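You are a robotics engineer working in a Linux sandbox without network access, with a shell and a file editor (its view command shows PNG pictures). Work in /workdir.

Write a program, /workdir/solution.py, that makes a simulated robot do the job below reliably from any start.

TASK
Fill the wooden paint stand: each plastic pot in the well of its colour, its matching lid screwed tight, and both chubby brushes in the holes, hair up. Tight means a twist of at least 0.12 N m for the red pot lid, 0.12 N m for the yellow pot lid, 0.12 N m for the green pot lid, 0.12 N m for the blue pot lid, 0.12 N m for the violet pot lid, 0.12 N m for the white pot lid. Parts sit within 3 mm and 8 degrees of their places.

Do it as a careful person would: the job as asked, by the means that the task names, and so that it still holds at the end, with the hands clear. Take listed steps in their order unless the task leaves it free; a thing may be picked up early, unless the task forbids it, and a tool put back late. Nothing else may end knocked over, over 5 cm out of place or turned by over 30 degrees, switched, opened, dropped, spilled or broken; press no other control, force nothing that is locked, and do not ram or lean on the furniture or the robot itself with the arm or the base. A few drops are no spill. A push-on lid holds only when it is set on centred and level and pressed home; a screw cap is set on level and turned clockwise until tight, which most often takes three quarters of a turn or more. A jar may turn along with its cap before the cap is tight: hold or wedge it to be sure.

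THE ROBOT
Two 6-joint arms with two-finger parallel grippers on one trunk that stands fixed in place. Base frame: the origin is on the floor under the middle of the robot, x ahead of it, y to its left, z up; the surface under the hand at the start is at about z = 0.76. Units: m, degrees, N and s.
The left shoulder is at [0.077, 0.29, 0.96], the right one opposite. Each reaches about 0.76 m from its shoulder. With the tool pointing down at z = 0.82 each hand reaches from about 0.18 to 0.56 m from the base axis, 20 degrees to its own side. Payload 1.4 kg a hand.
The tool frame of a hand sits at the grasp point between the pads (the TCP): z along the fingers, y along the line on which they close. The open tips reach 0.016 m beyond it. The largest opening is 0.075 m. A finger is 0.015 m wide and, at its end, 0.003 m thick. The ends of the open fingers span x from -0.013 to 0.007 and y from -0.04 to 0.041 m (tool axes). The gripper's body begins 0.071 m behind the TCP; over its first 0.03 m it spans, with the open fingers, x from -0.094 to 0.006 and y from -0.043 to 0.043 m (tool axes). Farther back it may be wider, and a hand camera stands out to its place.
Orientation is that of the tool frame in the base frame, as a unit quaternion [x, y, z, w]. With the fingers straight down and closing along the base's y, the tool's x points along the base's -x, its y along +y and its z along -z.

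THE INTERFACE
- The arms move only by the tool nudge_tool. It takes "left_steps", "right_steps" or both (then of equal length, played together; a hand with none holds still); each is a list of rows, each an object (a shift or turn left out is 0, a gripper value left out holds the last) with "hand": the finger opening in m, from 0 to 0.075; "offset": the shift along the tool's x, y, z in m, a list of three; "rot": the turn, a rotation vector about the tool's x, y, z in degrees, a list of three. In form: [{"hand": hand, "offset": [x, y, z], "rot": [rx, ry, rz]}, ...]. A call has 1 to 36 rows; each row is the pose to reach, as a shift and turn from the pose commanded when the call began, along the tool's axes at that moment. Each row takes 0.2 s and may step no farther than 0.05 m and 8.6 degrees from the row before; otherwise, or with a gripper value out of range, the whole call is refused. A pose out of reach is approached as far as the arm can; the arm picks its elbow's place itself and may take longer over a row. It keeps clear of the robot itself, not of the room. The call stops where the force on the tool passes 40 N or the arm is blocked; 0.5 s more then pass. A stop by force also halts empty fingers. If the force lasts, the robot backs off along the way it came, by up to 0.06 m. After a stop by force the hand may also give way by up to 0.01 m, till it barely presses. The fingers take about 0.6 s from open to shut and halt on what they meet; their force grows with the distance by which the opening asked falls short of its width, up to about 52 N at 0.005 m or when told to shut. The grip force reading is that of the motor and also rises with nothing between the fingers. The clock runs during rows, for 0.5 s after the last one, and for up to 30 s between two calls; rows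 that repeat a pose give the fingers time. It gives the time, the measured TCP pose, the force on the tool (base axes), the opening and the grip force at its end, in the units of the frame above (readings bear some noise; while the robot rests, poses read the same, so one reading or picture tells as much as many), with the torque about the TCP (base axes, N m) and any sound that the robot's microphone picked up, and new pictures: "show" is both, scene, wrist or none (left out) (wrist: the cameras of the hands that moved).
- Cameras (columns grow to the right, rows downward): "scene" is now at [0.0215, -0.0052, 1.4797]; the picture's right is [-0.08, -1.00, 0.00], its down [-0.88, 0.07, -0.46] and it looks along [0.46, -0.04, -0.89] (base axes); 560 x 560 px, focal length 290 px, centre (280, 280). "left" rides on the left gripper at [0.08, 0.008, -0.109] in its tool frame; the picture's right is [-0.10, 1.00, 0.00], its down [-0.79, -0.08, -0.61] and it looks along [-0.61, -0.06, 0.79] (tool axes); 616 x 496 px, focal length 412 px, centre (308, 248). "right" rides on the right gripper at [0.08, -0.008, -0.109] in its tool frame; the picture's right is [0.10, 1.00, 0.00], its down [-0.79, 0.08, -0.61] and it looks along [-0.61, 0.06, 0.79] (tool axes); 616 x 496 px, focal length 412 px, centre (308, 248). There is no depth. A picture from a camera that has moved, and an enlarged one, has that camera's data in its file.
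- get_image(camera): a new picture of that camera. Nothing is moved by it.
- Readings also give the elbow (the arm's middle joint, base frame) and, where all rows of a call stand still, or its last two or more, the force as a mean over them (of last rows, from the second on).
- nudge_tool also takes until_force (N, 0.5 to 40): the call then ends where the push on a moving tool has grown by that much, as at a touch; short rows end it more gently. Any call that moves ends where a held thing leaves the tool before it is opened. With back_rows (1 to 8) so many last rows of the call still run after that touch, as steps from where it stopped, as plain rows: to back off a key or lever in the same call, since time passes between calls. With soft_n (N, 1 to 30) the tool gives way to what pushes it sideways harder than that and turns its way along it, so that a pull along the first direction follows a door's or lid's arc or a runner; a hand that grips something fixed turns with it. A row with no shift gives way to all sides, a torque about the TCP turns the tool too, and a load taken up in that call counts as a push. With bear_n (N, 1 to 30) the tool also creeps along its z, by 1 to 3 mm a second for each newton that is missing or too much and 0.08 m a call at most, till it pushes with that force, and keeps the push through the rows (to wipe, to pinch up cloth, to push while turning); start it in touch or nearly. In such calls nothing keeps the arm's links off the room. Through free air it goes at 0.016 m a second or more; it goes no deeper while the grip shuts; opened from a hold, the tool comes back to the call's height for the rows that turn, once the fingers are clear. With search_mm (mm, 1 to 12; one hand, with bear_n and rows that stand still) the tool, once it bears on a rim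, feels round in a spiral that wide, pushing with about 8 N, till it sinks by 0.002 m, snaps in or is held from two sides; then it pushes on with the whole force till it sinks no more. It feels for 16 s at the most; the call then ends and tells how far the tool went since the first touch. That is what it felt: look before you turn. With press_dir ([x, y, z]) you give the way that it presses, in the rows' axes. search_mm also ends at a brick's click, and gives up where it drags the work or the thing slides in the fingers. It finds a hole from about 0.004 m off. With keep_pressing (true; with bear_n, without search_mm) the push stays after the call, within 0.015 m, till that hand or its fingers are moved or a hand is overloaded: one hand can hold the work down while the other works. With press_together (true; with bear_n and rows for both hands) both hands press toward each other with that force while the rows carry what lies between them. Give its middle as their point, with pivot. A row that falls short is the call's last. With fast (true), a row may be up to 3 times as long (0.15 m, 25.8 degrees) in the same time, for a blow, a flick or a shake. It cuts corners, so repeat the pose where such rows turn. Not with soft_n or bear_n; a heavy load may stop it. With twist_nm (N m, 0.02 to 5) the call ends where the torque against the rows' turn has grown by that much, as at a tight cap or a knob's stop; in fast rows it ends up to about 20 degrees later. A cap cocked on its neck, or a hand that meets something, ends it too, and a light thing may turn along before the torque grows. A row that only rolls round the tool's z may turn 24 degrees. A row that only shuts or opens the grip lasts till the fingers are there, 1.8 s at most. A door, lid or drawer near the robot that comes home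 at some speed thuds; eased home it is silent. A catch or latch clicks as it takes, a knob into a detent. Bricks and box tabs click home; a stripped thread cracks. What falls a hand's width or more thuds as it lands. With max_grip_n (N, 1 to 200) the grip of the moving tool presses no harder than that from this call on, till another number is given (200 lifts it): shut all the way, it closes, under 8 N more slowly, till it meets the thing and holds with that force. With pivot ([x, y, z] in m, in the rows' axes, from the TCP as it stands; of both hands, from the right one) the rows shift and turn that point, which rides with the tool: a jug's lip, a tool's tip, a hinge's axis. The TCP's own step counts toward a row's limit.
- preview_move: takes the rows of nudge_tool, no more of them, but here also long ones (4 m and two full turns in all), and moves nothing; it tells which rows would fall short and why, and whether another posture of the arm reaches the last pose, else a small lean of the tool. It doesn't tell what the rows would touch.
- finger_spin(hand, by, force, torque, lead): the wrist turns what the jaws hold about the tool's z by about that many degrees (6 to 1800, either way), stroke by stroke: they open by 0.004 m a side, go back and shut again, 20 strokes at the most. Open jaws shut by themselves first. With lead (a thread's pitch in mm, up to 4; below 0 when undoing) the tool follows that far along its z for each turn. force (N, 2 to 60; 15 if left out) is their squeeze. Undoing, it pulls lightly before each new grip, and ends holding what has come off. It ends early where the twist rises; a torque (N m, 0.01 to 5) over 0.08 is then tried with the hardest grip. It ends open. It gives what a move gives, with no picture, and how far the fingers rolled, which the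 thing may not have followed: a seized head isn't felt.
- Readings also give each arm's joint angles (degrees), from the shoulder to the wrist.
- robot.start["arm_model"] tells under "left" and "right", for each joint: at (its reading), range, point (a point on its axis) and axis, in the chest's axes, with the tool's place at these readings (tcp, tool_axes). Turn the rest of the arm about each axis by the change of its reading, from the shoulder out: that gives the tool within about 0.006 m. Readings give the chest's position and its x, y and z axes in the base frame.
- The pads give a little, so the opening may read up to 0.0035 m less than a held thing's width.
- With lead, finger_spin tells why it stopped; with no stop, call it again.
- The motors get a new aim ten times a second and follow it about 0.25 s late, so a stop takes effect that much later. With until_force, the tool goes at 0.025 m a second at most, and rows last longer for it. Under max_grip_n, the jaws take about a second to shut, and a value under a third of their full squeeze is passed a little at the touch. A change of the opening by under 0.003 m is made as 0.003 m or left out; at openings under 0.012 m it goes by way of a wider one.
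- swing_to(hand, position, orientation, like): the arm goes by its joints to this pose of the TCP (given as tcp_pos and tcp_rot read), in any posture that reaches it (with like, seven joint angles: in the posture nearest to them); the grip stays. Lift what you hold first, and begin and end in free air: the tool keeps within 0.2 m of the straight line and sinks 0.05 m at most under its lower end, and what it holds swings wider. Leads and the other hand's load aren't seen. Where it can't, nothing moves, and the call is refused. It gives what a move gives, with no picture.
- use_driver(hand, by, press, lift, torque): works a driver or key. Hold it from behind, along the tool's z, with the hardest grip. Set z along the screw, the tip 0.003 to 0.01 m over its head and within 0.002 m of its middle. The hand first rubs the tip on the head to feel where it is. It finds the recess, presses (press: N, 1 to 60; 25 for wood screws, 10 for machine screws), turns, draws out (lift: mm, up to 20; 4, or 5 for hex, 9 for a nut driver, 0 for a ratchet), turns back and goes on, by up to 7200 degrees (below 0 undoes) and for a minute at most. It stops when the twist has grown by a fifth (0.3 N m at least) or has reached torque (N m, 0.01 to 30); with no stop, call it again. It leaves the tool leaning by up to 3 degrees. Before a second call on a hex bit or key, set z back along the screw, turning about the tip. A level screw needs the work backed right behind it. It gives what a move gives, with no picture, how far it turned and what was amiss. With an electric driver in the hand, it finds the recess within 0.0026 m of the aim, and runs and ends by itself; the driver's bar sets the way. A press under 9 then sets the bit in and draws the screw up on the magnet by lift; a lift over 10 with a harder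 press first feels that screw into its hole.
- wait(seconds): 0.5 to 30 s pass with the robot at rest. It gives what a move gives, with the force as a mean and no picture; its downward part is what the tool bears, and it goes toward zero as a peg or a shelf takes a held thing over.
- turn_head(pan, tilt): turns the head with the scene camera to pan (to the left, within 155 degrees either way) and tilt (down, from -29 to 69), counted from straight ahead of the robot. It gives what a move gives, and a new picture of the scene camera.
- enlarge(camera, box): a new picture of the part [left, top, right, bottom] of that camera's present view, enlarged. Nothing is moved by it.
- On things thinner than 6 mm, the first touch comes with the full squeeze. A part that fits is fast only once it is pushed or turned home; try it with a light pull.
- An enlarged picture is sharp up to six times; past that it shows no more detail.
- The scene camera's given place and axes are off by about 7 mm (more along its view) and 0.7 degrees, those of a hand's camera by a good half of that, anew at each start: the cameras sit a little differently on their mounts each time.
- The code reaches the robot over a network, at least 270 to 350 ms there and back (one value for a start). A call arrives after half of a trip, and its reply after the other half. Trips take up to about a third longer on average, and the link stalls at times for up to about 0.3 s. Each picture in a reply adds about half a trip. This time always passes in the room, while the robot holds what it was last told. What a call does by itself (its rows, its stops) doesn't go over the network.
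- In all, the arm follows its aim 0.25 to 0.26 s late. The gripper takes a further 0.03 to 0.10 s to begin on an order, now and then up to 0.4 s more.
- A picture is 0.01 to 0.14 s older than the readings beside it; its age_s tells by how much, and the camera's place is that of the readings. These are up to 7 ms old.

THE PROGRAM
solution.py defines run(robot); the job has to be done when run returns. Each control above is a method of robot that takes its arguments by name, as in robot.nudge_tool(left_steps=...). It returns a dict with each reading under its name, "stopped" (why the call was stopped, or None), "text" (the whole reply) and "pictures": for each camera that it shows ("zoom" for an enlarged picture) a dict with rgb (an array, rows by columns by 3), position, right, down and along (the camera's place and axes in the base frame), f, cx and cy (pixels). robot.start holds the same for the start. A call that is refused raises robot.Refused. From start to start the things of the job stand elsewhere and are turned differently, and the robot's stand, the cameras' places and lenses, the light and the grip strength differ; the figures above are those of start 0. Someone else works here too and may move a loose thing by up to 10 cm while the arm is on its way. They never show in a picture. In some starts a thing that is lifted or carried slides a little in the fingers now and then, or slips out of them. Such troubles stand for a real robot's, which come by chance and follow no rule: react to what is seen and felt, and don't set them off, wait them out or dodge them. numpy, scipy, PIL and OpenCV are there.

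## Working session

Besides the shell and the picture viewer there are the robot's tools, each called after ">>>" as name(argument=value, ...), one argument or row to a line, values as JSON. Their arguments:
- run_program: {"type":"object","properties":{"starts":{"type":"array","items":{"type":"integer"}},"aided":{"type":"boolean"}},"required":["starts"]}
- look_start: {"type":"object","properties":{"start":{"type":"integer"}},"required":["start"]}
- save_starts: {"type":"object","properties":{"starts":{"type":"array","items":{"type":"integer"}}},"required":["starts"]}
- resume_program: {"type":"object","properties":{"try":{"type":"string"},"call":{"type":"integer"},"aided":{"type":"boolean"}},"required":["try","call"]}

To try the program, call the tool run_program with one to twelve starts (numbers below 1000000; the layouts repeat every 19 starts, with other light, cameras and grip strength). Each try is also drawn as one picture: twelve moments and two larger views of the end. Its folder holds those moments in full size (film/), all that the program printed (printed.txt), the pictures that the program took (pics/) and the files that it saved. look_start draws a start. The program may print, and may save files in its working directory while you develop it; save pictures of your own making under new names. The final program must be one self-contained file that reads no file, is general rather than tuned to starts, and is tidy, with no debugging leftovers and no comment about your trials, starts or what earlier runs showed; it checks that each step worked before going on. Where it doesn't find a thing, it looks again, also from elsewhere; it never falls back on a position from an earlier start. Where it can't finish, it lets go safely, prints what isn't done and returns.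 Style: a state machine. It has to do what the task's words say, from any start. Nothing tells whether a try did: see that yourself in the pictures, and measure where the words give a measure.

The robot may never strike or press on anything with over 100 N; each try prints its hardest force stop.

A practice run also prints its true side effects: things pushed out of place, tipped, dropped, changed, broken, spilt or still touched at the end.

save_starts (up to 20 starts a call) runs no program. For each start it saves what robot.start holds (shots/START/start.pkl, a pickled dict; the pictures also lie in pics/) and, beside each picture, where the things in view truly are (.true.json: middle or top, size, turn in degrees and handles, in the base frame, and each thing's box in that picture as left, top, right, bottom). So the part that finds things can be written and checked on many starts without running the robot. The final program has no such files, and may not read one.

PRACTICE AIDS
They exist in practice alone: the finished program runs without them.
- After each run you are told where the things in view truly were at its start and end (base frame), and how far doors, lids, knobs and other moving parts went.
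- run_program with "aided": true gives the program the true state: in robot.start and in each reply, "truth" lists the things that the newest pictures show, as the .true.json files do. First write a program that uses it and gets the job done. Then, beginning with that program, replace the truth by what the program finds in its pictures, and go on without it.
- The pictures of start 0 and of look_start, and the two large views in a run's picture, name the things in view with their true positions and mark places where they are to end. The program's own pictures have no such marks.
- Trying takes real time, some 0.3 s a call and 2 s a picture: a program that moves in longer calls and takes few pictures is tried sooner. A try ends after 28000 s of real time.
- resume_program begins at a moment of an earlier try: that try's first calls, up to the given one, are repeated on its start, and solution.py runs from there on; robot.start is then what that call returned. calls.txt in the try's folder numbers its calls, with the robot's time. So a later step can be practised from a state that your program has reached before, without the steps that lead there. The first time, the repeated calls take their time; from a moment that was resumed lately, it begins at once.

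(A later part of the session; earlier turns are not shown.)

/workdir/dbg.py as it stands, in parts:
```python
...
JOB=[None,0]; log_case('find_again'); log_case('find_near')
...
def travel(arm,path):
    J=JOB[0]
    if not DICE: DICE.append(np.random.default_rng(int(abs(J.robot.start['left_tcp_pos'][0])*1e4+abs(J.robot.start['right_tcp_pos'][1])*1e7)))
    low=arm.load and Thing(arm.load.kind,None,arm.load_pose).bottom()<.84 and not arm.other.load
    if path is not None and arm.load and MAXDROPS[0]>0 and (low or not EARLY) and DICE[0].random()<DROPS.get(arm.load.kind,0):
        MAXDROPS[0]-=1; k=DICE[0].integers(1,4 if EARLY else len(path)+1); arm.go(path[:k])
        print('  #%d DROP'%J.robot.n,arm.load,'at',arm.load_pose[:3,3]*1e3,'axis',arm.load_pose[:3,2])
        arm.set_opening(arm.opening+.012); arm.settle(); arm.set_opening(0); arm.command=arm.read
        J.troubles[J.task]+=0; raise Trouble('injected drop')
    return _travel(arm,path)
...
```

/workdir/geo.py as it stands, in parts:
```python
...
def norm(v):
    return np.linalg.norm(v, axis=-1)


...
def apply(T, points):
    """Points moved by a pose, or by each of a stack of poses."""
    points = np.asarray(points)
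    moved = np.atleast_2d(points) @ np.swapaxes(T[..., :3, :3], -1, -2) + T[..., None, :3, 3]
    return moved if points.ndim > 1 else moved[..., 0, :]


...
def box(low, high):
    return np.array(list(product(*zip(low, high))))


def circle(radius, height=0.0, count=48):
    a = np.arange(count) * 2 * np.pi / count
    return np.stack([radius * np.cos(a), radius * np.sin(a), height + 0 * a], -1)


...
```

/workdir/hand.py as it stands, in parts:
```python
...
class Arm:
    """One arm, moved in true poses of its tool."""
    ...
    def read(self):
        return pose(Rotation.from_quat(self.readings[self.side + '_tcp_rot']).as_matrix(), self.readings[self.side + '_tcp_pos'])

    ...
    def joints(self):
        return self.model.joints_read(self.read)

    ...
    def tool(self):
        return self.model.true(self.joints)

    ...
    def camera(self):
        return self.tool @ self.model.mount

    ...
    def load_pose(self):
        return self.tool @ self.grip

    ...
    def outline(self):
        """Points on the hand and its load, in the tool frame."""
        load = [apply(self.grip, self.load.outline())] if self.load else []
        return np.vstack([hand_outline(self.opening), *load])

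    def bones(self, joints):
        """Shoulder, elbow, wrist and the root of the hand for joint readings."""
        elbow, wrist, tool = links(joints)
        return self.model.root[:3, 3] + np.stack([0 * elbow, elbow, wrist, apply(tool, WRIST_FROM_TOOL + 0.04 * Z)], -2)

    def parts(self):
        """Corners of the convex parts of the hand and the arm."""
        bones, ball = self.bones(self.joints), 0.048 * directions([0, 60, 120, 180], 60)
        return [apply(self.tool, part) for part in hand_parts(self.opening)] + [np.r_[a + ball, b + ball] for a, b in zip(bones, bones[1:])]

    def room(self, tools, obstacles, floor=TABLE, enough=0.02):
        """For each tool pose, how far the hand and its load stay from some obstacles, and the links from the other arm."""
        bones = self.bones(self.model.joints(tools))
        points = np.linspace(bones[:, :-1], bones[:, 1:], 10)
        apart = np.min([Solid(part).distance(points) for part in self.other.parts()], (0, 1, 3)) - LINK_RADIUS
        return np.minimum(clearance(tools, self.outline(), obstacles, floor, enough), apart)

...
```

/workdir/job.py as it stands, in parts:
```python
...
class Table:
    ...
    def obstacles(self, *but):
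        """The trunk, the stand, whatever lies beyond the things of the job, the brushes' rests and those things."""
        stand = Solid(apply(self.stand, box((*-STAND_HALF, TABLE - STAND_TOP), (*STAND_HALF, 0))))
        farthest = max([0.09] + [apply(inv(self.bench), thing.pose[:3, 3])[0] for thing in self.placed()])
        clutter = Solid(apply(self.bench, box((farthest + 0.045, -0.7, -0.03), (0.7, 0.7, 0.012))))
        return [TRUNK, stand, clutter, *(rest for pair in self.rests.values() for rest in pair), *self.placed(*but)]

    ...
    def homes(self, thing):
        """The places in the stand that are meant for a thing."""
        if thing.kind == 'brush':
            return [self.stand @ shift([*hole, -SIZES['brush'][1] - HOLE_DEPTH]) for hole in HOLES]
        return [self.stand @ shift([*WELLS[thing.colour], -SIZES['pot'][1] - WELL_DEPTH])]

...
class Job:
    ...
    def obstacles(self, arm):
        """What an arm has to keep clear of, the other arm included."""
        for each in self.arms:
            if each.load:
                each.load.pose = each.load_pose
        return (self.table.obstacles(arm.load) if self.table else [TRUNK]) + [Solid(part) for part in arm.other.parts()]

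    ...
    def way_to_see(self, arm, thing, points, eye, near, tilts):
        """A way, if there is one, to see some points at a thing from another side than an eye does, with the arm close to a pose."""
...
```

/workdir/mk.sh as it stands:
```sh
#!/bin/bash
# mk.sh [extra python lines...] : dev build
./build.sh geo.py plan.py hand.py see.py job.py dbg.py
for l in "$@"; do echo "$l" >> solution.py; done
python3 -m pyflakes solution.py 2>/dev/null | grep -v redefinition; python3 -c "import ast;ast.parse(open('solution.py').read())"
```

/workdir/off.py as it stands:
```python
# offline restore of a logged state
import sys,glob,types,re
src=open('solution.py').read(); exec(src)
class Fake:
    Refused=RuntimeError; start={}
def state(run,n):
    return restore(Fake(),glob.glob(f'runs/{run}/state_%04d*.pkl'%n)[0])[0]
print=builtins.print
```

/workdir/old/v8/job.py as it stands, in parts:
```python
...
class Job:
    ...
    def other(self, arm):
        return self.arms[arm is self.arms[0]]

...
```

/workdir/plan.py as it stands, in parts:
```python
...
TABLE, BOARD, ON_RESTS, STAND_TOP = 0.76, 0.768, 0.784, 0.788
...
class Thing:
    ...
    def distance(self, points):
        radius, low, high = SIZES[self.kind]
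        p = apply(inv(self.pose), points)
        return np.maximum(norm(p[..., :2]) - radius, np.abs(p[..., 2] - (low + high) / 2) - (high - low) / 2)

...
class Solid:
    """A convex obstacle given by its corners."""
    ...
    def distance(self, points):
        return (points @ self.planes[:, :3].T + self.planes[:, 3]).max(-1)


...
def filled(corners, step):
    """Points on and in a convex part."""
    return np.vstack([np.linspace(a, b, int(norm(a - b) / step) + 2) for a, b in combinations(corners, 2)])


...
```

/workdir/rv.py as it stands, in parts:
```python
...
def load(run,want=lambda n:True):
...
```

```bash
cd /workdir && grep -n -B14 -A8 "up to 5 N" runs/056_start146/log.txt | cut -c1-260; echo; grep -n -B14 -A30 "#1469 SAYS" runs/056_start145/log.txt | cut -c1-220; grep -h -E "leant|meet the other|blocked" runs/05*/log.txt runs/04*/log.txt | cut -c1-200 | wc -l;  grep -E "leant|meet the other|blocked" runs/05*/log.txt runs/04*/log.txt | cut -c1-220
```

```text
142-  #769 take right yellow lid grip [-0.2  0.  13.1] lean -0/-0.0 w 35.7
143-  #772 held right yellow lid 1  moved [-0.1 -0.3 -0.3] 1.9 deg m0.94 err [-4.1 -4.4  2.5] tilt 2/1
144-  #775 held right yellow lid 1  moved [ 0.3 -0.1 -0.5] 0.5 deg m0.82 err [-1.3  0.9 -0. ] tilt 1/1
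145-  #779 held right yellow lid 2  moved [ 2.5 -1.1 -0.7] 1.3 deg m0.66 err [0.9 0.6 0.1] tilt 1/1
146-  #779 held right yellow lid 1  moved [-2.   0.8  0.2] 0.6 deg m0.82 err [-1.3  0.9 -0.1] tilt 1/1
147-  #783 rest yellow pot 1  [314.  -35.8 780.1] m0.75 err [-1.4  0.4  1.1] tilt 0/0
148-  #793 INSERT right yellow lid True h -1.8 [ 0.3 -0.  -1.8] tilt 0.2 grip [ 0.3 -0.7 12.3] lean -1/0.2 w 35.7 lands 6 beside [0. 0.]
149-#795 screw_lid yellow t=1497 real=1029
150-  #839 HANGS True 0.90
151-  #841 held right yellow jar 1  moved [-0.5 -0.7 -4.2] 4.2 deg m0.75 err [-2.9 -0.4 -0.1] tilt 3/2
152-#841 tighten_lid yellow t=1595 real=1088
153-  #848 held right yellow jar 1  moved [ 6.7  1.6 -2.4] 14.3 deg m0.56 err [ 3.2 -2.3 -2.2] tilt 84/87
154-  #852 held right yellow jar 2  moved [ 4.2  1.7 -1.2] 4.6 deg m0.61 err [ 1.3 -1.  -0.7] tilt 87/87
155-  LEANT 2 margins 5.3 -> 5.8
156:  #858 SAYS nudge_tool the left forearm leant on something, up to 5 N
157-  #859 SAYS nudge_tool the left forearm leant on something, up to 10 N
158-  #860 SAYS nudge_tool left hand out of reach, approached as far as the arm can: row 2 (row 2: joint 4 at its end (1 is at the shoulder); short by 0.004 m and 4.0 degrees) | the left forearm leant on something, up to 8 N
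159-trouble: the left arm fell short
160-#860 recover yellow t=1644 real=1128
161-#860 survey yellow t=1644 real=1128
162-  INSPECT red jar 0.67 [-1.3  0.2 -0.1] tilt 1.8
163-  INSPECT green jar 0.72 [-2.2 -0.5 -0.2] tilt 2.7
164-  INSPECT violet jar 0.78 [-1.2  0.  -0.1] tilt 2.8

288-#1441 inspect_jar white t=2760 real=1891
289-  INSPECT white jar 0.82 [-1.1 -0.4 -0.1] tilt 1.1
290-#1444 survey white t=2768 real=1895
291-  INSPECT red jar 0.68 [-1.5 -1.1 -0.1] tilt 1.0
292-  INSPECT green jar 0.72 [-1.3  0.4 -0.1] tilt 2.1
293-  INSPECT violet jar 0.76 [-1.4 -0.8 -0.1] tilt 2.6
294-  INSPECT yellow jar 0.60 [-2.1 -0.8 -0.2] tilt 1.7
295-  INSPECT blue jar 0.77 [-1.8  0.2 -0.1] tilt 2.8
296-  INSPECT white jar 0.81 [-1.2 -0.3 -0.1] tilt 1.6
297-  lost []
298-#1447 plant_brush chubby brush t=2768 real=1899
299-  #1452 rest chubby brush 1  [ 432.1 -135.3  783.8] m0.71 err [ 0.2 -1.5 -0.2] tilt 91/90
300-  #1455 rest chubby brush 2  [ 432.  -135.6  783.1] m0.74 err [ 0.1 -1.7 -0.9] tilt 90/90
301-  #1462 take right chubby brush grip [42.1 -0.  17.9] lean -83/-0.0 w 9.9
302:  #1469 SAYS nudge_tool left hand out of reach, approached as far as the arm can: row 13 (row 13: the arm would meet the other arm; short by 0.015 m and 2.0 degrees)
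303-trouble: the left arm fell short
304-#1469 recover chubby brush t=2823 real=1931
305-#1469 survey chubby brush t=2823 real=1931
306-  INSPECT red jar 0.69 [-1.4 -1.1 -0.1] tilt 0.7
307-  INSPECT green jar 0.72 [-1.3  0.5 -0.1] tilt 2.1
308-  INSPECT violet jar 0.76 [-1.4 -0.8 -0.1] tilt 2.8
309-  INSPECT yellow jar 0.60 [-2.1 -0.9 -0.2] tilt 1.5
310-  INSPECT blue jar 0.77 [-1.9  0.3 -0.1] tilt 2.9
311-  INSPECT white jar 0.80 [-1.2 -0.4 -0.1] tilt 1.4
312-  lost []
313-#1476 plant_brush chubby brush t=2842 real=1947
314-  #1482 SAYS nudge_tool left hand out of reach, approached as far as the arm can: row 13 (row 13: the arm would meet the other arm; short by 0.02 m and 2.0 degrees)
315-trouble: the left arm fell short
316-#1482 recover chubby brush t=2865 real=1961
317-#1482 survey chubby brush t=2865 real=1961
318-  INSPECT red jar 0.69 [-1.4 -0.7 -0.1] tilt 1.8
319-  INSPECT green jar 0.72 [-1.3  0.5 -0.1] tilt 2.2
320-  INSPECT violet jar 0.75 [-1.4 -0.6 -0.1] tilt 2.3
321-  INSPECT yellow jar 0.61 [-2.  -0.8 -0.2] tilt 1.3
322-  INSPECT blue jar 0.77 [-1.9  0.2 -0.1] tilt 3.1
323-  INSPECT white jar 0.80 [-1.3 -0.3 -0.1] tilt 1.5
324-  lost []
325-#1489 plant_brush chubby brush t=2884 real=1979
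326-  #1495 SAYS nudge_tool left hand out of reach, approached as far as the arm can: row 13 (row 13: the arm would meet the other arm; short by 0.021 m and 2.0 degrees)
327-trouble: the left arm fell short
328-#1495 recover chubby brush t=2909 real=1994
329-#1495 survey chubby brush t=2909 real=1994
330-  INSPECT red jar 0.68 [-1.5 -1.1 -0.1] tilt 0.9
331-  INSPECT green jar 0.72 [-1.5  0.5 -0.1] tilt 2.5
332-  INSPECT violet jar 0.75 [-1.4 -0.9 -0.1] tilt 3.0
22
runs/051_start112/log.txt:  #1889 SAYS nudge_tool left hand out of reach, approached as far as the arm can: row 4 (row 4: the arm would meet the other arm; short by 0.014 m and 0.0 degrees) | the left forearm leant on so
runs/051_start112/log.txt:  #1890 SAYS nudge_tool left hand out of reach, approached as far as the arm can: row 1 (row 1: the arm would meet the other arm; short by 0.012 m and 0.0 degrees) | the left forearm leant on so
runs/051_start112/log.txt:  #1891 SAYS nudge_tool left hand out of reach, approached as far as the arm can: row 1 (row 1: the arm would meet the other arm; short by 0.011 m and 0.0 degrees) | the left forearm leant on so
runs/051_start112/log.txt:  #1892 SAYS nudge_tool left hand out of reach, approached as far as the arm can: row 1 (row 1: the arm would meet the other arm; short by 0.011 m and 0.0 degrees) | the left forearm leant on so
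runs/051_start112/log.txt:  #1893 SAYS nudge_tool left hand out of reach, approached as far as the arm can: row 1 (row 1: the arm would meet the other arm; short by 0.012 m and 0.0 degrees) | the left forearm leant on so
runs/051_start112/log.txt:  #1894 SAYS nudge_tool left hand out of reach, approached as far as the arm can: row 1 (row 1: the arm would meet the other arm; short by 0.012 m and 0.0 degrees) | the left forearm leant on so
runs/051_start112/log.txt:  #1895 SAYS nudge_tool left hand out of reach, approached as far as the arm can: row 1 (row 1: the arm would meet the other arm; short by 0.011 m and 0.0 degrees) | the left forearm leant on so
runs/051_start112/log.txt:  #1896 SAYS nudge_tool left hand out of reach, approached as far as the arm can: row 1 (row 1: the arm would meet the other arm; short by 0.011 m and 0.0 degrees) | the left forearm leant on so
runs/051_start120/log.txt:  #1725 SAYS nudge_tool left hand out of reach, approached as far as the arm can: row 1 (row 1: the arm would meet the other arm; short by 0.005 m and 2.0 degrees)
runs/051_start120/log.txt:  #1742 SAYS nudge_tool left hand out of reach, approached as far as the arm can: row 1 (row 1: the arm would meet the other arm; short by 0.006 m and 2.0 degrees)
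runs/053_start124/log.txt:  #1438 SAYS nudge_tool right hand out of reach, approached as far as the arm can: row 21 (row 21: the arm would meet the other arm; short by 0.002 m and 7.0 degrees)
runs/056_start137/log.txt:  #1428 SAYS nudge_tool the left forearm leant on something, up to 13 N | stopped in row 8 (left hand): the arm was blocked; the commanded pose is now the measured one
runs/056_start137/log.txt:trouble: the left arm stopped in row 8 (left hand): the arm was blocked; the commanded pose is now the measured one
runs/056_start145/log.txt:  #1469 SAYS nudge_tool left hand out of reach, approached as far as the arm can: row 13 (row 13: the arm would meet the other arm; short by 0.015 m and 2.0 degrees)
runs/056_start145/log.txt:  #1482 SAYS nudge_tool left hand out of reach, approached as far as the arm can: row 13 (row 13: the arm would meet the other arm; short by 0.02 m and 2.0 degrees)
runs/056_start145/log.txt:  #1495 SAYS nudge_tool left hand out of reach, approached as far as the arm can: row 13 (row 13: the arm would meet the other arm; short by 0.021 m and 2.0 degrees)
runs/056_start146/log.txt:  #858 SAYS nudge_tool the left forearm leant on something, up to 5 N
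runs/056_start146/log.txt:  #859 SAYS nudge_tool the left forearm leant on something, up to 10 N
runs/056_start146/log.txt:  #860 SAYS nudge_tool left hand out of reach, approached as far as the arm can: row 2 (row 2: joint 4 at its end (1 is at the shoulder); short by 0.004 m and 4.0 degrees) | the left forearm lea
runs/049_start105/log.txt:  #1509 SAYS nudge_tool right hand out of reach, approached as far as the arm can: row 13 (row 13: the arm would meet the other arm; short by 0.003 m and 2.0 degrees)
runs/049_start110/log.txt:  #1449 SAYS nudge_tool stops so far: 1 | stopped in row 4 (left hand): the arm was blocked; the commanded pose is now the measured one
runs/049_start110/log.txt:trouble: the left arm stopped in row 4 (left hand): the arm was blocked; the commanded pose is now the measured one
```

```bash
cd /workdir && cat > t58.py <<'EOF'
exec(open('off.py').read())
np.set_printoptions(precision=0,suppress=True,linewidth=170)
def segd(a,b,c,d):
    p=np.linspace(a,b,60); q=np.linspace(c,d,60); D=norm(p[:,None]-q); i,j=np.unravel_index(D.argmin(),D.shape); return D.min(),i/59,j/59
for run,n in [('056_start137',1428),('056_start145',1469),('056_start145',1482),('056_start145',1495),('056_start146',860),('053_start124',1438),('051_start120',1725),('051_start120',1742),('049_start105',1509),('049_start110',1449)]:
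    fs=glob.glob(f'runs/{run}/state_%04d*.pkl'%n)
    if not fs: print(run,n,'none'); continue
    try: J=state(run,n)
    except Exception as e: print(run,n,e); continue
    print('==',run,n,'stand',J.table.stand[:3,3]*1e3)
    B={}
    for a in J.arms:
        B[a.side]=b=np.r_[a.bones(a.joints),[a.read[:3,3]]]
        print(' ',a.side,'q',np.degrees(a.joints),'bones',' '.join(str(x) for x in b*1e3),'elbow read',np.array(a.readings[a.side+'_elbow'])*1e3,a.load and str(a.load))
    names=['upper','fore','wrist','hand']
    out=[]
    for i in range(4):
        for j in range(4):
            d,s,t=segd(*B['left'][i:i+2],*B['right'][j:j+2]); out.append((d,names[i],s,names[j],t))
    print('  ',['%.0f L%s %.1f R%s %.1f'%(o[0]*1e3,*o[1:]) for o in sorted(out)[:4]])
    for a in J.arms:
        print('  room',a.side,'%.0f'%(1e3*a.room(a.tool[None],J.obstacles(a),enough=.1)[0]),'hand-vs-other', '%.0f'%(1e3*min(Solid(p).distance(apply(a.tool,a.outline())).min() for p in a.other.parts())),end=';')
    print()
EOF
python3 t58.py
```

```text
== 056_start137 1428 stand [526.  57. 788.]
  left q [-37.  41.  83.  19. -42.  25.] bones [ 60. 300. 960.] [ 212.  183. 1160.] [ 401.   39. 1076.] [ 411.    3. 1038.] [542.  88. 906.] elbow read [ 213.  183. 1160.] None
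  right q [ 19.  51.  49.  52. -32. -42.] bones [  60. -300.  960.] [ 274. -227. 1125.] [ 512. -146. 1139.] [ 538. -156. 1099.] [564. -60. 920.] elbow read [ 274. -227. 1125.] chubby brush
   ['139 Lhand 0.7 Rhand 1.0', '180 Lwrist 1.0 Rhand 0.5', '199 Lhand 0.0 Rfore 0.8', '199 Lwrist 1.0 Rfore 0.8']
  room left 28 hand-vs-other 28;  room right 16 hand-vs-other 20;
== 056_start145 1469 stand [469.  53. 788.]
  left q [-64.  34.  76.  30. -56.  48.] bones [ 60. 300. 960.] [ 135.  148. 1178.] [ 246.  -77. 1150.] [ 237. -121. 1107.] [ 416.  -67. 1024.] elbow read [ 135.  148. 1178.] None
  right q [ 14.  28. 123. -51. -55. -11.] bones [  60. -300.  960.] [ 199. -266. 1193.] [ 367. -225. 1009.] [ 426. -239. 1000.] [496. -57. 937.] elbow read [ 199. -266. 1193.] chubby brush
   ['101 Lhand 1.0 Rhand 0.7', '132 Lhand 0.0 Rfore 0.4', '132 Lwrist 1.0 Rfore 0.4', '146 Lhand 0.6 Rwrist 0.0']
  room left 11 hand-vs-other 11;  room right -24 hand-vs-other 17;
== 056_start145 1482 stand [469.  53. 788.]
  left q [-63.  35.  76.  29. -56.  49.] bones [ 60. 300. 960.] [ 137.  148. 1177.] [ 250.  -76. 1147.] [ 242. -120. 1105.] [ 421.  -66. 1022.] elbow read [ 137.  148. 1177.] None
  right q [ 14.  28. 122. -50. -55. -10.] bones [  60. -300.  960.] [ 201. -266. 1193.] [ 369. -224. 1009.] [ 428. -238. 1000.] [497. -57. 936.] elbow read [ 201. -266. 1193.] chubby brush
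   ['98 Lhand 1.0 Rhand 0.7', '132 Lhand 0.0 Rfore 0.5', '132 Lwrist 1.0 Rfore 0.5', '146 Lhand 0.6 Rwrist 0.0']
  room left 13 hand-vs-other 13;  room right -27 hand-vs-other 14;
== 056_start145 1495 stand [469.  53. 788.]
  left q [-63.  35.  74.  31. -56.  48.] bones [ 60. 300. 960.] [ 139.  147. 1176.] [ 254.  -76. 1150.] [ 245. -120. 1107.] [ 423.  -62. 1024.] elbow read [ 139.  147. 1176.] None
  right q [ 14.  28. 122. -50. -55. -11.] bones [  60. -300.  960.] [ 201. -265. 1193.] [ 369. -224. 1009.] [ 428. -238.  999.] [497. -56. 935.] elbow read [ 201. -265. 1193.] chubby brush
   ['100 Lhand 1.0 Rhand 0.7', '130 Lhand 0.0 Rfore 0.5', '130 Lwrist 1.0 Rfore 0.5', '147 Lhand 0.6 Rwrist 0.0']
  room left 11 hand-vs-other 11;  room right -29 hand-vs-other 15;
== 056_start146 860 stand [ 450. -106.  788.]
  left q [-12.  55. 113.  88.  82. -81.] bones [ 60. 300. 960.] [ 292.  250. 1110.] [399. 227. 883.] [341. 274. 866.] [309.  72. 876.] elbow read [ 293.  250. 1109.] None
  right q [ 28.   5. 153. -66. -59. -52.] bones [  60. -300.  960.] [  98. -280. 1223.] [ 227. -212. 1017.] [ 291. -211. 1014.] [335. -14. 980.] elbow read [  98. -280. 1223.] yellow jar
   ['138 Lhand 1.0 Rhand 1.0', '252 Lfore 0.6 Rhand 1.0', '268 Lwrist 0.0 Rhand 1.0', '297 Lupper 1.0 Rhand 1.0']
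  room left 21 hand-vs-other 72;  room right 66 hand-vs-other 66;
== 053_start124 1438 stand [450.   0. 788.]
  left q [-59.  71.  36.  56. -52. 107.] bones [ 60. 300. 960.] [ 201.   69. 1044.] [ 333. -145. 1028.] [ 318. -172.  977.] [ 494. -107.  895.] elbow read [ 201.   70. 1044.] chubby brush
  right q [ -3.  56.  71.  56. -59.  32.] bones [  60. -300.  960.] [ 300. -313. 1106.] [ 530. -325. 1004.] [ 525. -354.  948.] [ 493. -168.  866.] elbow read [ 300. -313. 1106.] None
   ['67 Lhand 0.9 Rhand 1.0', '178 Lwrist 0.4 Rfore 0.2', '180 Lfore 1.0 Rfore 0.2', '182 Lhand 0.0 Rfore 0.2']
  room left 19 hand-vs-other 25;  room right 34 hand-vs-other 34;
== 051_start120 1725 stand [569. -42. 788.]
  left q [-61.  57.  38.  37. -44.  67.] bones [ 60. 300. 960.] [ 178.   91. 1105.] [ 301. -126. 1145.] [ 299. -170. 1112.] [ 482. -151. 1022.] elbow read [ 178.   90. 1105.] None
  right q [  3.  41.  74.  57. -33. 104.] bones [  60. -300.  960.] [ 252. -291. 1160.] [ 499. -279. 1112.] [ 507. -297. 1067.] [ 532. -151.  925.] elbow read [ 252. -291. 1160.] chubby brush
   ['81 Lhand 1.0 Rhand 0.6', '125 Lhand 0.0 Rfore 0.2', '125 Lwrist 1.0 Rfore 0.2', '139 Lhand 0.0 Rupper 1.0']
  room left 12 hand-vs-other 12;  room right -13 hand-vs-other 17;
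== 051_start120 1742 stand [569. -42. 788.]
  left q [-61.  57.  37.  38. -45.  67.] bones [ 60. 300. 960.] [ 179.   89. 1103.] [ 301. -128. 1143.] [ 298. -171. 1109.] [ 481. -151. 1019.] elbow read [ 179.   89. 1102.] None
  right q [  3.  40.  74.  57. -33. 104.] bones [  60. -300.  960.] [ 251. -291. 1161.] [ 498. -278. 1112.] [ 506. -296. 1067.] [ 531. -151.  925.] elbow read [ 251. -291. 1161.] chubby brush
   ['79 Lhand 1.0 Rhand 0.6', '124 Lhand 0.0 Rfore 0.3', '124 Lwrist 1.0 Rfore 0.3', '138 Lhand 0.0 Rupper 1.0']
  room left 10 hand-vs-other 10;  room right -11 hand-vs-other 14;
== 049_start105 1509 stand [469.  -2. 788.]
  left q [-35.  33.  96.  -5.  48.  27.] bones [ 60. 300. 960.] [ 193.  206. 1182.] [ 380.   74. 1075.] [ 429.   70. 1046.] [433. -99. 930.] elbow read [ 193.  206. 1182.] chubby brush
  right q [ 38.  12. 131.   2.  10. -57.] bones [  60. -300.  960.] [ 118. -254. 1218.] [ 271. -133. 1059.] [ 286. -114. 1025.] [ 401. -113.  856.] elbow read [ 118. -254. 1218.] None
   ['70 Lhand 1.0 Rhand 0.8', '170 Lhand 0.8 Rwrist 1.0', '204 Lhand 0.8 Rfore 1.0', '215 Lfore 1.0 Rhand 0.1']
  room left -5 hand-vs-other 8;  room right 11 hand-vs-other 11;
== 049_start110 1449 stand [421. -57. 788.]
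  left q [-52.  24. 134. -31.  10.  13.] bones [ 60. 300. 960.] [ 137.  199. 1201.] [228.  81. 998.] [253.  58. 974.] [315. -65. 822.] elbow read [ 138.  199. 1201.] violet pot
  right q [-72.   9.  90.  81.  -1.  -0.] bones [  60. -300.  960.] [  79. -360. 1220.] [ 156. -600. 1238.] [ 156. -599. 1198.] [ 144. -555.  998.] elbow read [  79. -360. 1220.] None
   ['371 Lhand 0.8 Rupper 0.0', '407 Lwrist 1.0 Rupper 0.0', '418 Lfore 1.0 Rupper 0.0', '515 Lfore 0.9 Rfore 0.0']
  room left 13 hand-vs-other 260;  room right 98 hand-vs-other 284;
```

```bash
cd /workdir && cat > t59.py <<'EOF'
exec(open('off.py').read())
np.set_printoptions(precision=0,suppress=True,linewidth=170)
def segd(a,b,c,d):
    p=np.linspace(a,b,60); q=np.linspace(c,d,60); D=norm(p[:,None]-q); i,j=np.unravel_index(D.argmin(),D.shape); return D.min(),i/59,j/59
J=state('056_start137',1428); L,R=J.arms
now=L.joints.copy(); print(np.degrees(now))
def put(a,q):
    T=a.model.read(q); a.readings[a.side+'_tcp_pos']=T[:3,3]; a.readings[a.side+'_tcp_rot']=Rotation.from_matrix(T[:3,:3]).as_quat(); a.command=T
put(L,L.rest)
brush=J.task; home=J.table.homes(brush)[0]; brush.pose=R.load_pose
hole = home[:3, 3] * [1, 1, 0] + STAND_TOP * Z
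stand_end = apply(J.table.stand, box((-0.06, -0.115, 0.002), (0.06, -0.08, 0.002))[::2])
points = np.r_[apply(brush.pose, np.linspace(-0.05, 0.03, 6)[:, None] * Z), hole + circle(0.025, 0.002, 4), stand_end]
path=J.way_to_see(L,brush,points,R.camera[:3,3],L.tool,(35,45,55,65))
for T in path:
    q=L.model.joints(T); b=L.bones(q)
    print(np.degrees(q),'%.0f'%np.degrees(np.abs(q-now).max()),T[:3,3]*1e3,'room %.0f'%(1e3*L.room(T[None],J.obstacles(L),enough=.1)[0]),'wrist',b[2]*1e3)
EOF
python3 t59.py; python3 - <<'EOF'
import pickle
D=pickle.load(open('/workdir/shots/0/start.pkl','rb'))
print(D['arm_model']['left'])
EOF
```

```text
[-37.  41.  83.  19. -42.  25.]
[72.  9. 90. 81. -0.  0.] 109 [ 151.  551. 1003.] room 97 wrist [ 157.  599. 1240.]
[72.  9. 90. 81. -0.  0.] 109 [ 151.  550. 1003.] room 97 wrist [ 157.  599. 1240.]
[68. 10. 90. 78. -1.  1.] 105 [168. 557. 995.] room 94 wrist [ 179.  595. 1234.]
[64. 11. 91. 75. -2.  3.] 101 [186. 561. 987.] room 98 wrist [ 201.  590. 1228.]
[60. 12. 91. 72. -3.  4.] 98 [206. 565. 980.] room 100 wrist [ 223.  583. 1221.]
[56. 13. 92. 69. -4.  6.] 94 [226. 567. 973.] room 100 wrist [ 244.  574. 1215.]
[52. 14. 92. 66. -5.  7.] 90 [247. 567. 967.] room 94 wrist [ 265.  564. 1208.]
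[48. 14. 93. 63. -7.  9.] 86 [269. 565. 960.] room 100 wrist [ 285.  551. 1202.]
[44. 15. 93. 60. -8. 10.] 82 [291. 561. 954.] room 100 wrist [ 305.  538. 1195.]
[40. 16. 93. 57. -9. 12.] 78 [314. 556. 948.] room 100 wrist [ 323.  522. 1188.]
[ 36.  17.  94.  54. -10.  13.] 74 [336. 548. 942.] room 100 wrist [ 340.  505. 1182.]
[ 32.  18.  94.  51. -11.  14.] 70 [359. 539. 937.] room 100 wrist [ 357.  487. 1175.]
[ 28.  19.  95.  48. -12.  16.] 66 [381. 527. 932.] room 100 wrist [ 371.  467. 1168.]
[ 24.  20.  95.  45. -13.  17.] 62 [403. 513. 927.] room 100 wrist [ 385.  446. 1161.]
[ 20.  20.  95.  42. -14.  19.] 58 [424. 497. 922.] room 100 wrist [ 397.  424. 1155.]
[ 16.  21.  96.  39. -15.  20.] 54 [444. 479. 917.] room 100 wrist [ 407.  401. 1148.]
[ 12.  22.  96.  36. -16.  22.] 50 [463. 458. 913.] room 100 wrist [ 415.  378. 1141.]
[  8.  23.  97.  34. -17.  23.] 46 [481. 436. 909.] room 100 wrist [ 422.  353. 1134.]
[  4.  24.  97.  31. -18.  25.] 42 [497. 413. 906.] room 100 wrist [ 427.  328. 1127.]
[  0.  25.  97.  28. -20.  26.] 38 [512. 387. 902.] room 100 wrist [ 430.  303. 1120.]
[ -4.  26.  98.  25. -21.  28.] 34 [525. 360. 899.] room 95 wrist [ 431.  277. 1113.]
[ -8.  26.  98.  22. -22.  29.] 30 [535. 332. 896.] room 93 wrist [ 430.  251. 1106.]
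[-12.  27.  99.  19. -23.  30.] 26 [544. 302. 893.] room 88 wrist [ 427.  225. 1099.]
[-16.  28.  99.  16. -24.  32.] 22 [550. 271. 891.] room 78 wrist [ 422.  199. 1092.]
[-19.  29. 100.  13. -25.  33.] 18 [554. 240. 888.] room 64 wrist [ 415.  174. 1085.]
[-23.  30. 100.  10. -26.  35.] 17 [555. 208. 886.] room 47 wrist [ 407.  149. 1078.]
[-27.  31. 100.   7. -27.  36.] 18 [554. 175. 884.] room 45 wrist [ 396.  125. 1071.]
[-31.  32. 101.   4. -28.  38.] 18 [551. 142. 882.] room 43 wrist [ 384.  102. 1064.]
[-35.  32. 101.   1. -29.  39.] 19 [544. 110. 881.] room 42 wrist [ 370.   80. 1057.]
[-39.  33. 102.  -2. -30.  41.] 21 [535.  77. 879.] room 38 wrist [ 354.   58. 1050.]
[-43.  34. 102.  -5. -31.  42.] 24 [524.  46. 878.] room 30 wrist [ 337.   38. 1043.]
[-47.  35. 102.  -8. -33.  43.] 27 [510.  15. 877.] room 32 wrist [ 318.   20. 1036.]
[-51.  36. 103. -11. -34.  45.] 30 [493. -15. 876.] room 37 wrist [ 298.    2. 1029.]
[-55.  37. 103. -14. -35.  46.] 33 [474. -44. 875.] room 43 wrist [ 277.  -13. 1022.]
[-55.  37. 103. -14. -35.  46.] 33 [474. -44. 875.] room 43 wrist [ 277.  -13. 1022.]
{'at': [30.42, 14.58, 0.0, 86.73, 78.6, 89.83, 30.31], 'range': [[-148.0, 173.0], [-88.0, 118.0], [0.0, 0.0], [2.0, 175.0], [-88.0, 88.0], [2.0, 178.0], [-118.0, 118.0]], 'point': [[0.06, 0.3, -0.0409], [0.0772, 0.2899, 0.0], [0.0772, 0.2899, 0.0], [0.1345, 0.2562, 0.2555], [0.3518, 0.1286, 0.2663], [0.386, 0.1086, 0.1924], [0.3519, 0.1285, 0.157]], 'axis': [[0.0, 0.0, -1.0], [0.5063, 0.8623, 0.0], [0.0, 0.0, 0.0], [0.5063, 0.8623, 0.0], [0.5063, 0.8623, 0.0], [0.8623, -0.5063, 0.0016], [0.0001, 0.0033, 1.0]], 'slides': [False, False, False, False, False, False, False], 'tcp': [0.3079, 0.1281, 0.026], 'tool_axes': [[-1.0, 0.0019, 0.0001], [0.0019, 1.0, -0.0033], [-0.0001, -0.0033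, -1.0]]}
```

View /workdir/runs/056_start137/film/10_2981s.png

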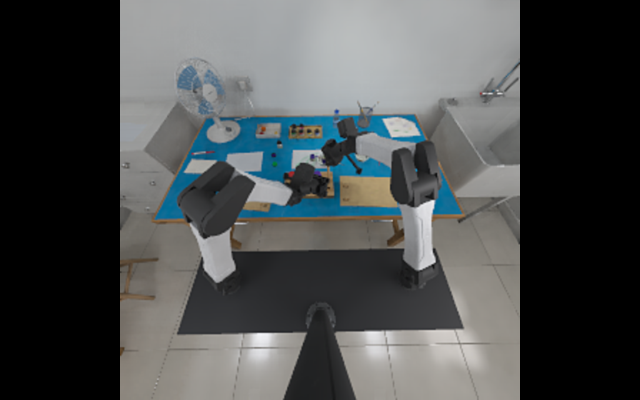

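```bash
cd /workdir && cat > t60.py <<'EOF'
exec(open('off.py').read())
np.set_printoptions(precision=0,suppress=True,linewidth=170)
J=state('056_start137',1428); L,R=J.arms
names='f1 f2 f3 f4 palm motor stalk cam upper fore wrist'.split()
out=[]
for i,a in enumerate(L.parts()):
    for j,b in enumerate(R.parts()):
        out.append((norm(filled(a,.01)[::3,None]-filled(b,.01)[::3]).min() if i<8 and j<8 else Solid(b).distance(a).min(),names[i],names[j]))
print([('%.0f'%(d*1e3),a,b) for d,a,b in sorted(out)[:8]])
for a in J.arms: print(a.side,'cam',a.camera[:3,3]*1e3,'tool',a.tool[:3,3]*1e3,'axes',a.tool[:3,:3].T.round(2).tolist(), 'force',a.readings[a.side+'_force'])
print(R.load_pose[:3,3]*1e3)
EOF
python3 t60.py; cat runs/056_start137/printed.txt | tail -5; cat old/v10/../../x7.py | head -40
```

```text
[('35', 'palm', 'f1'), ('35', 'f4', 'f1'), ('37', 'palm', 'f3'), ('40', 'f4', 'f3'), ('46', 'f3', 'f3'), ('47', 'f3', 'f1'), ('49', 'motor', 'palm'), ('49', 'palm', 'palm')]
left cam [440. 144. 946.] tool [556. 104. 899.] axes [[-0.52, 0.81, -0.27], [0.44, 0.52, 0.73], [0.74, 0.26, -0.62]] force [0.4, -0.3, 1.6]
right cam [ 529. -181.  950.] tool [570. -52. 930.] axes [[-0.24, -0.67, -0.7], [-0.94, 0.34, -0.01], [0.24, 0.66, -0.72]] force [-4.5, -0.5, -1.3]
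[570. -55. 882.]
trouble: the left arm stopped in row 8 (left hand): the arm was blocked; the commanded pose is now the measure
END #1560 t=3170 real=2143 done 8 troubles 1
STOP=lambda J,n:len(J.done)>=2 or sum(J.troubles.values())>18
RESUME='/workdir/runs/037_start1/state_0077*.pkl'
def trial(J):
    for col,y in (('white',.06),('green',.12)):
        lid=J.table.paints[col][1]; goal=J.table.spot(lid,y)@pose(DOWN)
        J.pick_up(lid,{a:-3*GRASPS['lid'][0][:,2,2] for a in J.arms}); h=J.holder(lid)
        g=GRASPS['lid'][0]; o=J.other(h)
        J.meet(h,2*J.rate_at(o,lid,goal,g).max(1)); h.release(); J.park(h); J.measure_load(o); J.set_down(o,goal)
        lid.pose=None
    for c in ('red','violet','yellow','blue'): J.troubles[c]=3
    return J.survey
PRE=trial
```

```bash
cd /workdir && cat > x8.py <<'EOF'
RESUME='/workdir/runs/056_start137/state_1371_plant_brush.pkl'
STOP=lambda J,n:sum(J.troubles.values())>0 or n=='plant_brush'
_tr=Arm.travel
def tr(arm,path):
    J=JOB[0]
    if path is not None and arm.side=='left' and J.robot.n>1412:
        print('  PATH',len(path))
        for i,T in enumerate(path):
            if i<len(path)-14: continue
            print('   ',i,np.degrees(arm.model.joints(T)),T[:3,3]*1e3,'room %.0f'%(1e3*arm.room(T[None],J.obstacles(arm),enough=.1)[0]))
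    try: return _tr(arm,path)
    except Trouble:
        print(J.robot.last['text'])
        for c in ('scene','left','right'): J.robot.get_image(camera=c)
        J.robot.enlarge(camera='scene',box=[180,130,380,330])
        raise
Arm.travel=tr
EOF
./mk.sh "$(cat x8.py)"
```

```text
(no output)
```

>>> resume_program(
  try="056_start137",
  call=1371,
  aided=true,
)

```text
start 137: the program ran to its end; ended at 3022 s after 131 calls; force stops 0; side effects: brush flat was pushed out of place; picture: runs/057_start137/film.png
truly, at the start (base frame, m): red paint pot middle [0.355, 0.428, 0.778], turned 88.0 degrees; yellow paint pot middle [0.447, 0.48, 0.787], turned -113.0 degrees; green paint pot middle [0.488, 0.306, 0.787], turned 171.0 degrees; blue paint pot middle [0.554, 0.311, 0.787], turned -4.0 degrees; violet paint pot middle [0.509, 0.484, 0.787], turned 169.0 degrees; white paint pot middle [0.393, 0.332, 0.787], turned -170.0 degrees; chubby paintbrush middle [0.462, 0.261, 0.784], turned -97.0 degrees; chubby paintbrush middle [0.485, -0.138, 0.784], turned -93.0 degrees; red pot lid middle [0.394, -0.219, 0.774], turned -176.0 degrees; yellow pot lid middle [0.572, -0.391, 0.77], turned 62.0 degrees; green pot lid middle [0.385, -0.386, 0.771], turned 81.0 degrees; blue pot lid middle [0.46, -0.324, 0.774], turned -169.0 degrees; violet pot lid middle [0.476, -0.182, 0.774], turned -93.0 degrees; white pot lid middle [0.579, -0.269, 0.771], turned 169.0 degrees; lid board middle [0.479, -0.249, 0.771], turned -93.0 degrees; paint pot board middle [0.476, 0.374, 0.771], turned -97.0 degrees
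truly, at the end (base frame, m): red paint pot middle [0.56, 0.137, 0.794], turned -124.0 degrees; yellow paint pot middle [0.488, 0.137, 0.794], turned -66.0 degrees; blue paint pot middle [0.489, 0.072, 0.794], turned -68.0 degrees; violet paint pot middle [0.56, 0.008, 0.794], turned 175.0 degrees; white paint pot middle [0.489, 0.008, 0.794], turned -126.0 degrees; chubby paintbrush middle [0.462, 0.261, 0.784], turned -97.0 degrees; chubby paintbrush middle [0.609, -0.116, 0.766], turned -173.0 degrees; red pot lid middle [0.56, 0.137, 0.809], turned 151.0 degrees; yellow pot lid middle [0.488, 0.137, 0.809], turned 18.0 degrees; green pot lid middle [0.561, 0.072, 0.809], turned 133.0 degrees; blue pot lid middle [0.489, 0.072, 0.809], turned 46.0 degrees; violet pot lid middle [0.56, 0.008, 0.809], turned -166.0 degrees; white pot lid middle [0.489, 0.008, 0.809], turned 60.0 degrees; wide flat paintbrush middle [0.617, -0.089, 0.764], turned 95.0 degrees; mixing cup middle [0.682, -0.035, 0.775], turned -89.0 degrees; lid board middle [0.478, -0.25, 0.771], turned -93.0 degrees
truly, parts that move: pen drawer slides from 0 (shut) to 320 (open) mm: 0 at the start, 0 to 0 on the way, 0 at the end; spare paint drawer slides from 0 (shut) to 320 (open) mm: 0 at the start, 0 to 0 on the way, 0 at the end
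trouble: the right arm stopped in row 24 (right hand): the held thing left the tool; the commanded pose is now
END #1502 t=3022 real=264 done 6 troubles 1
```

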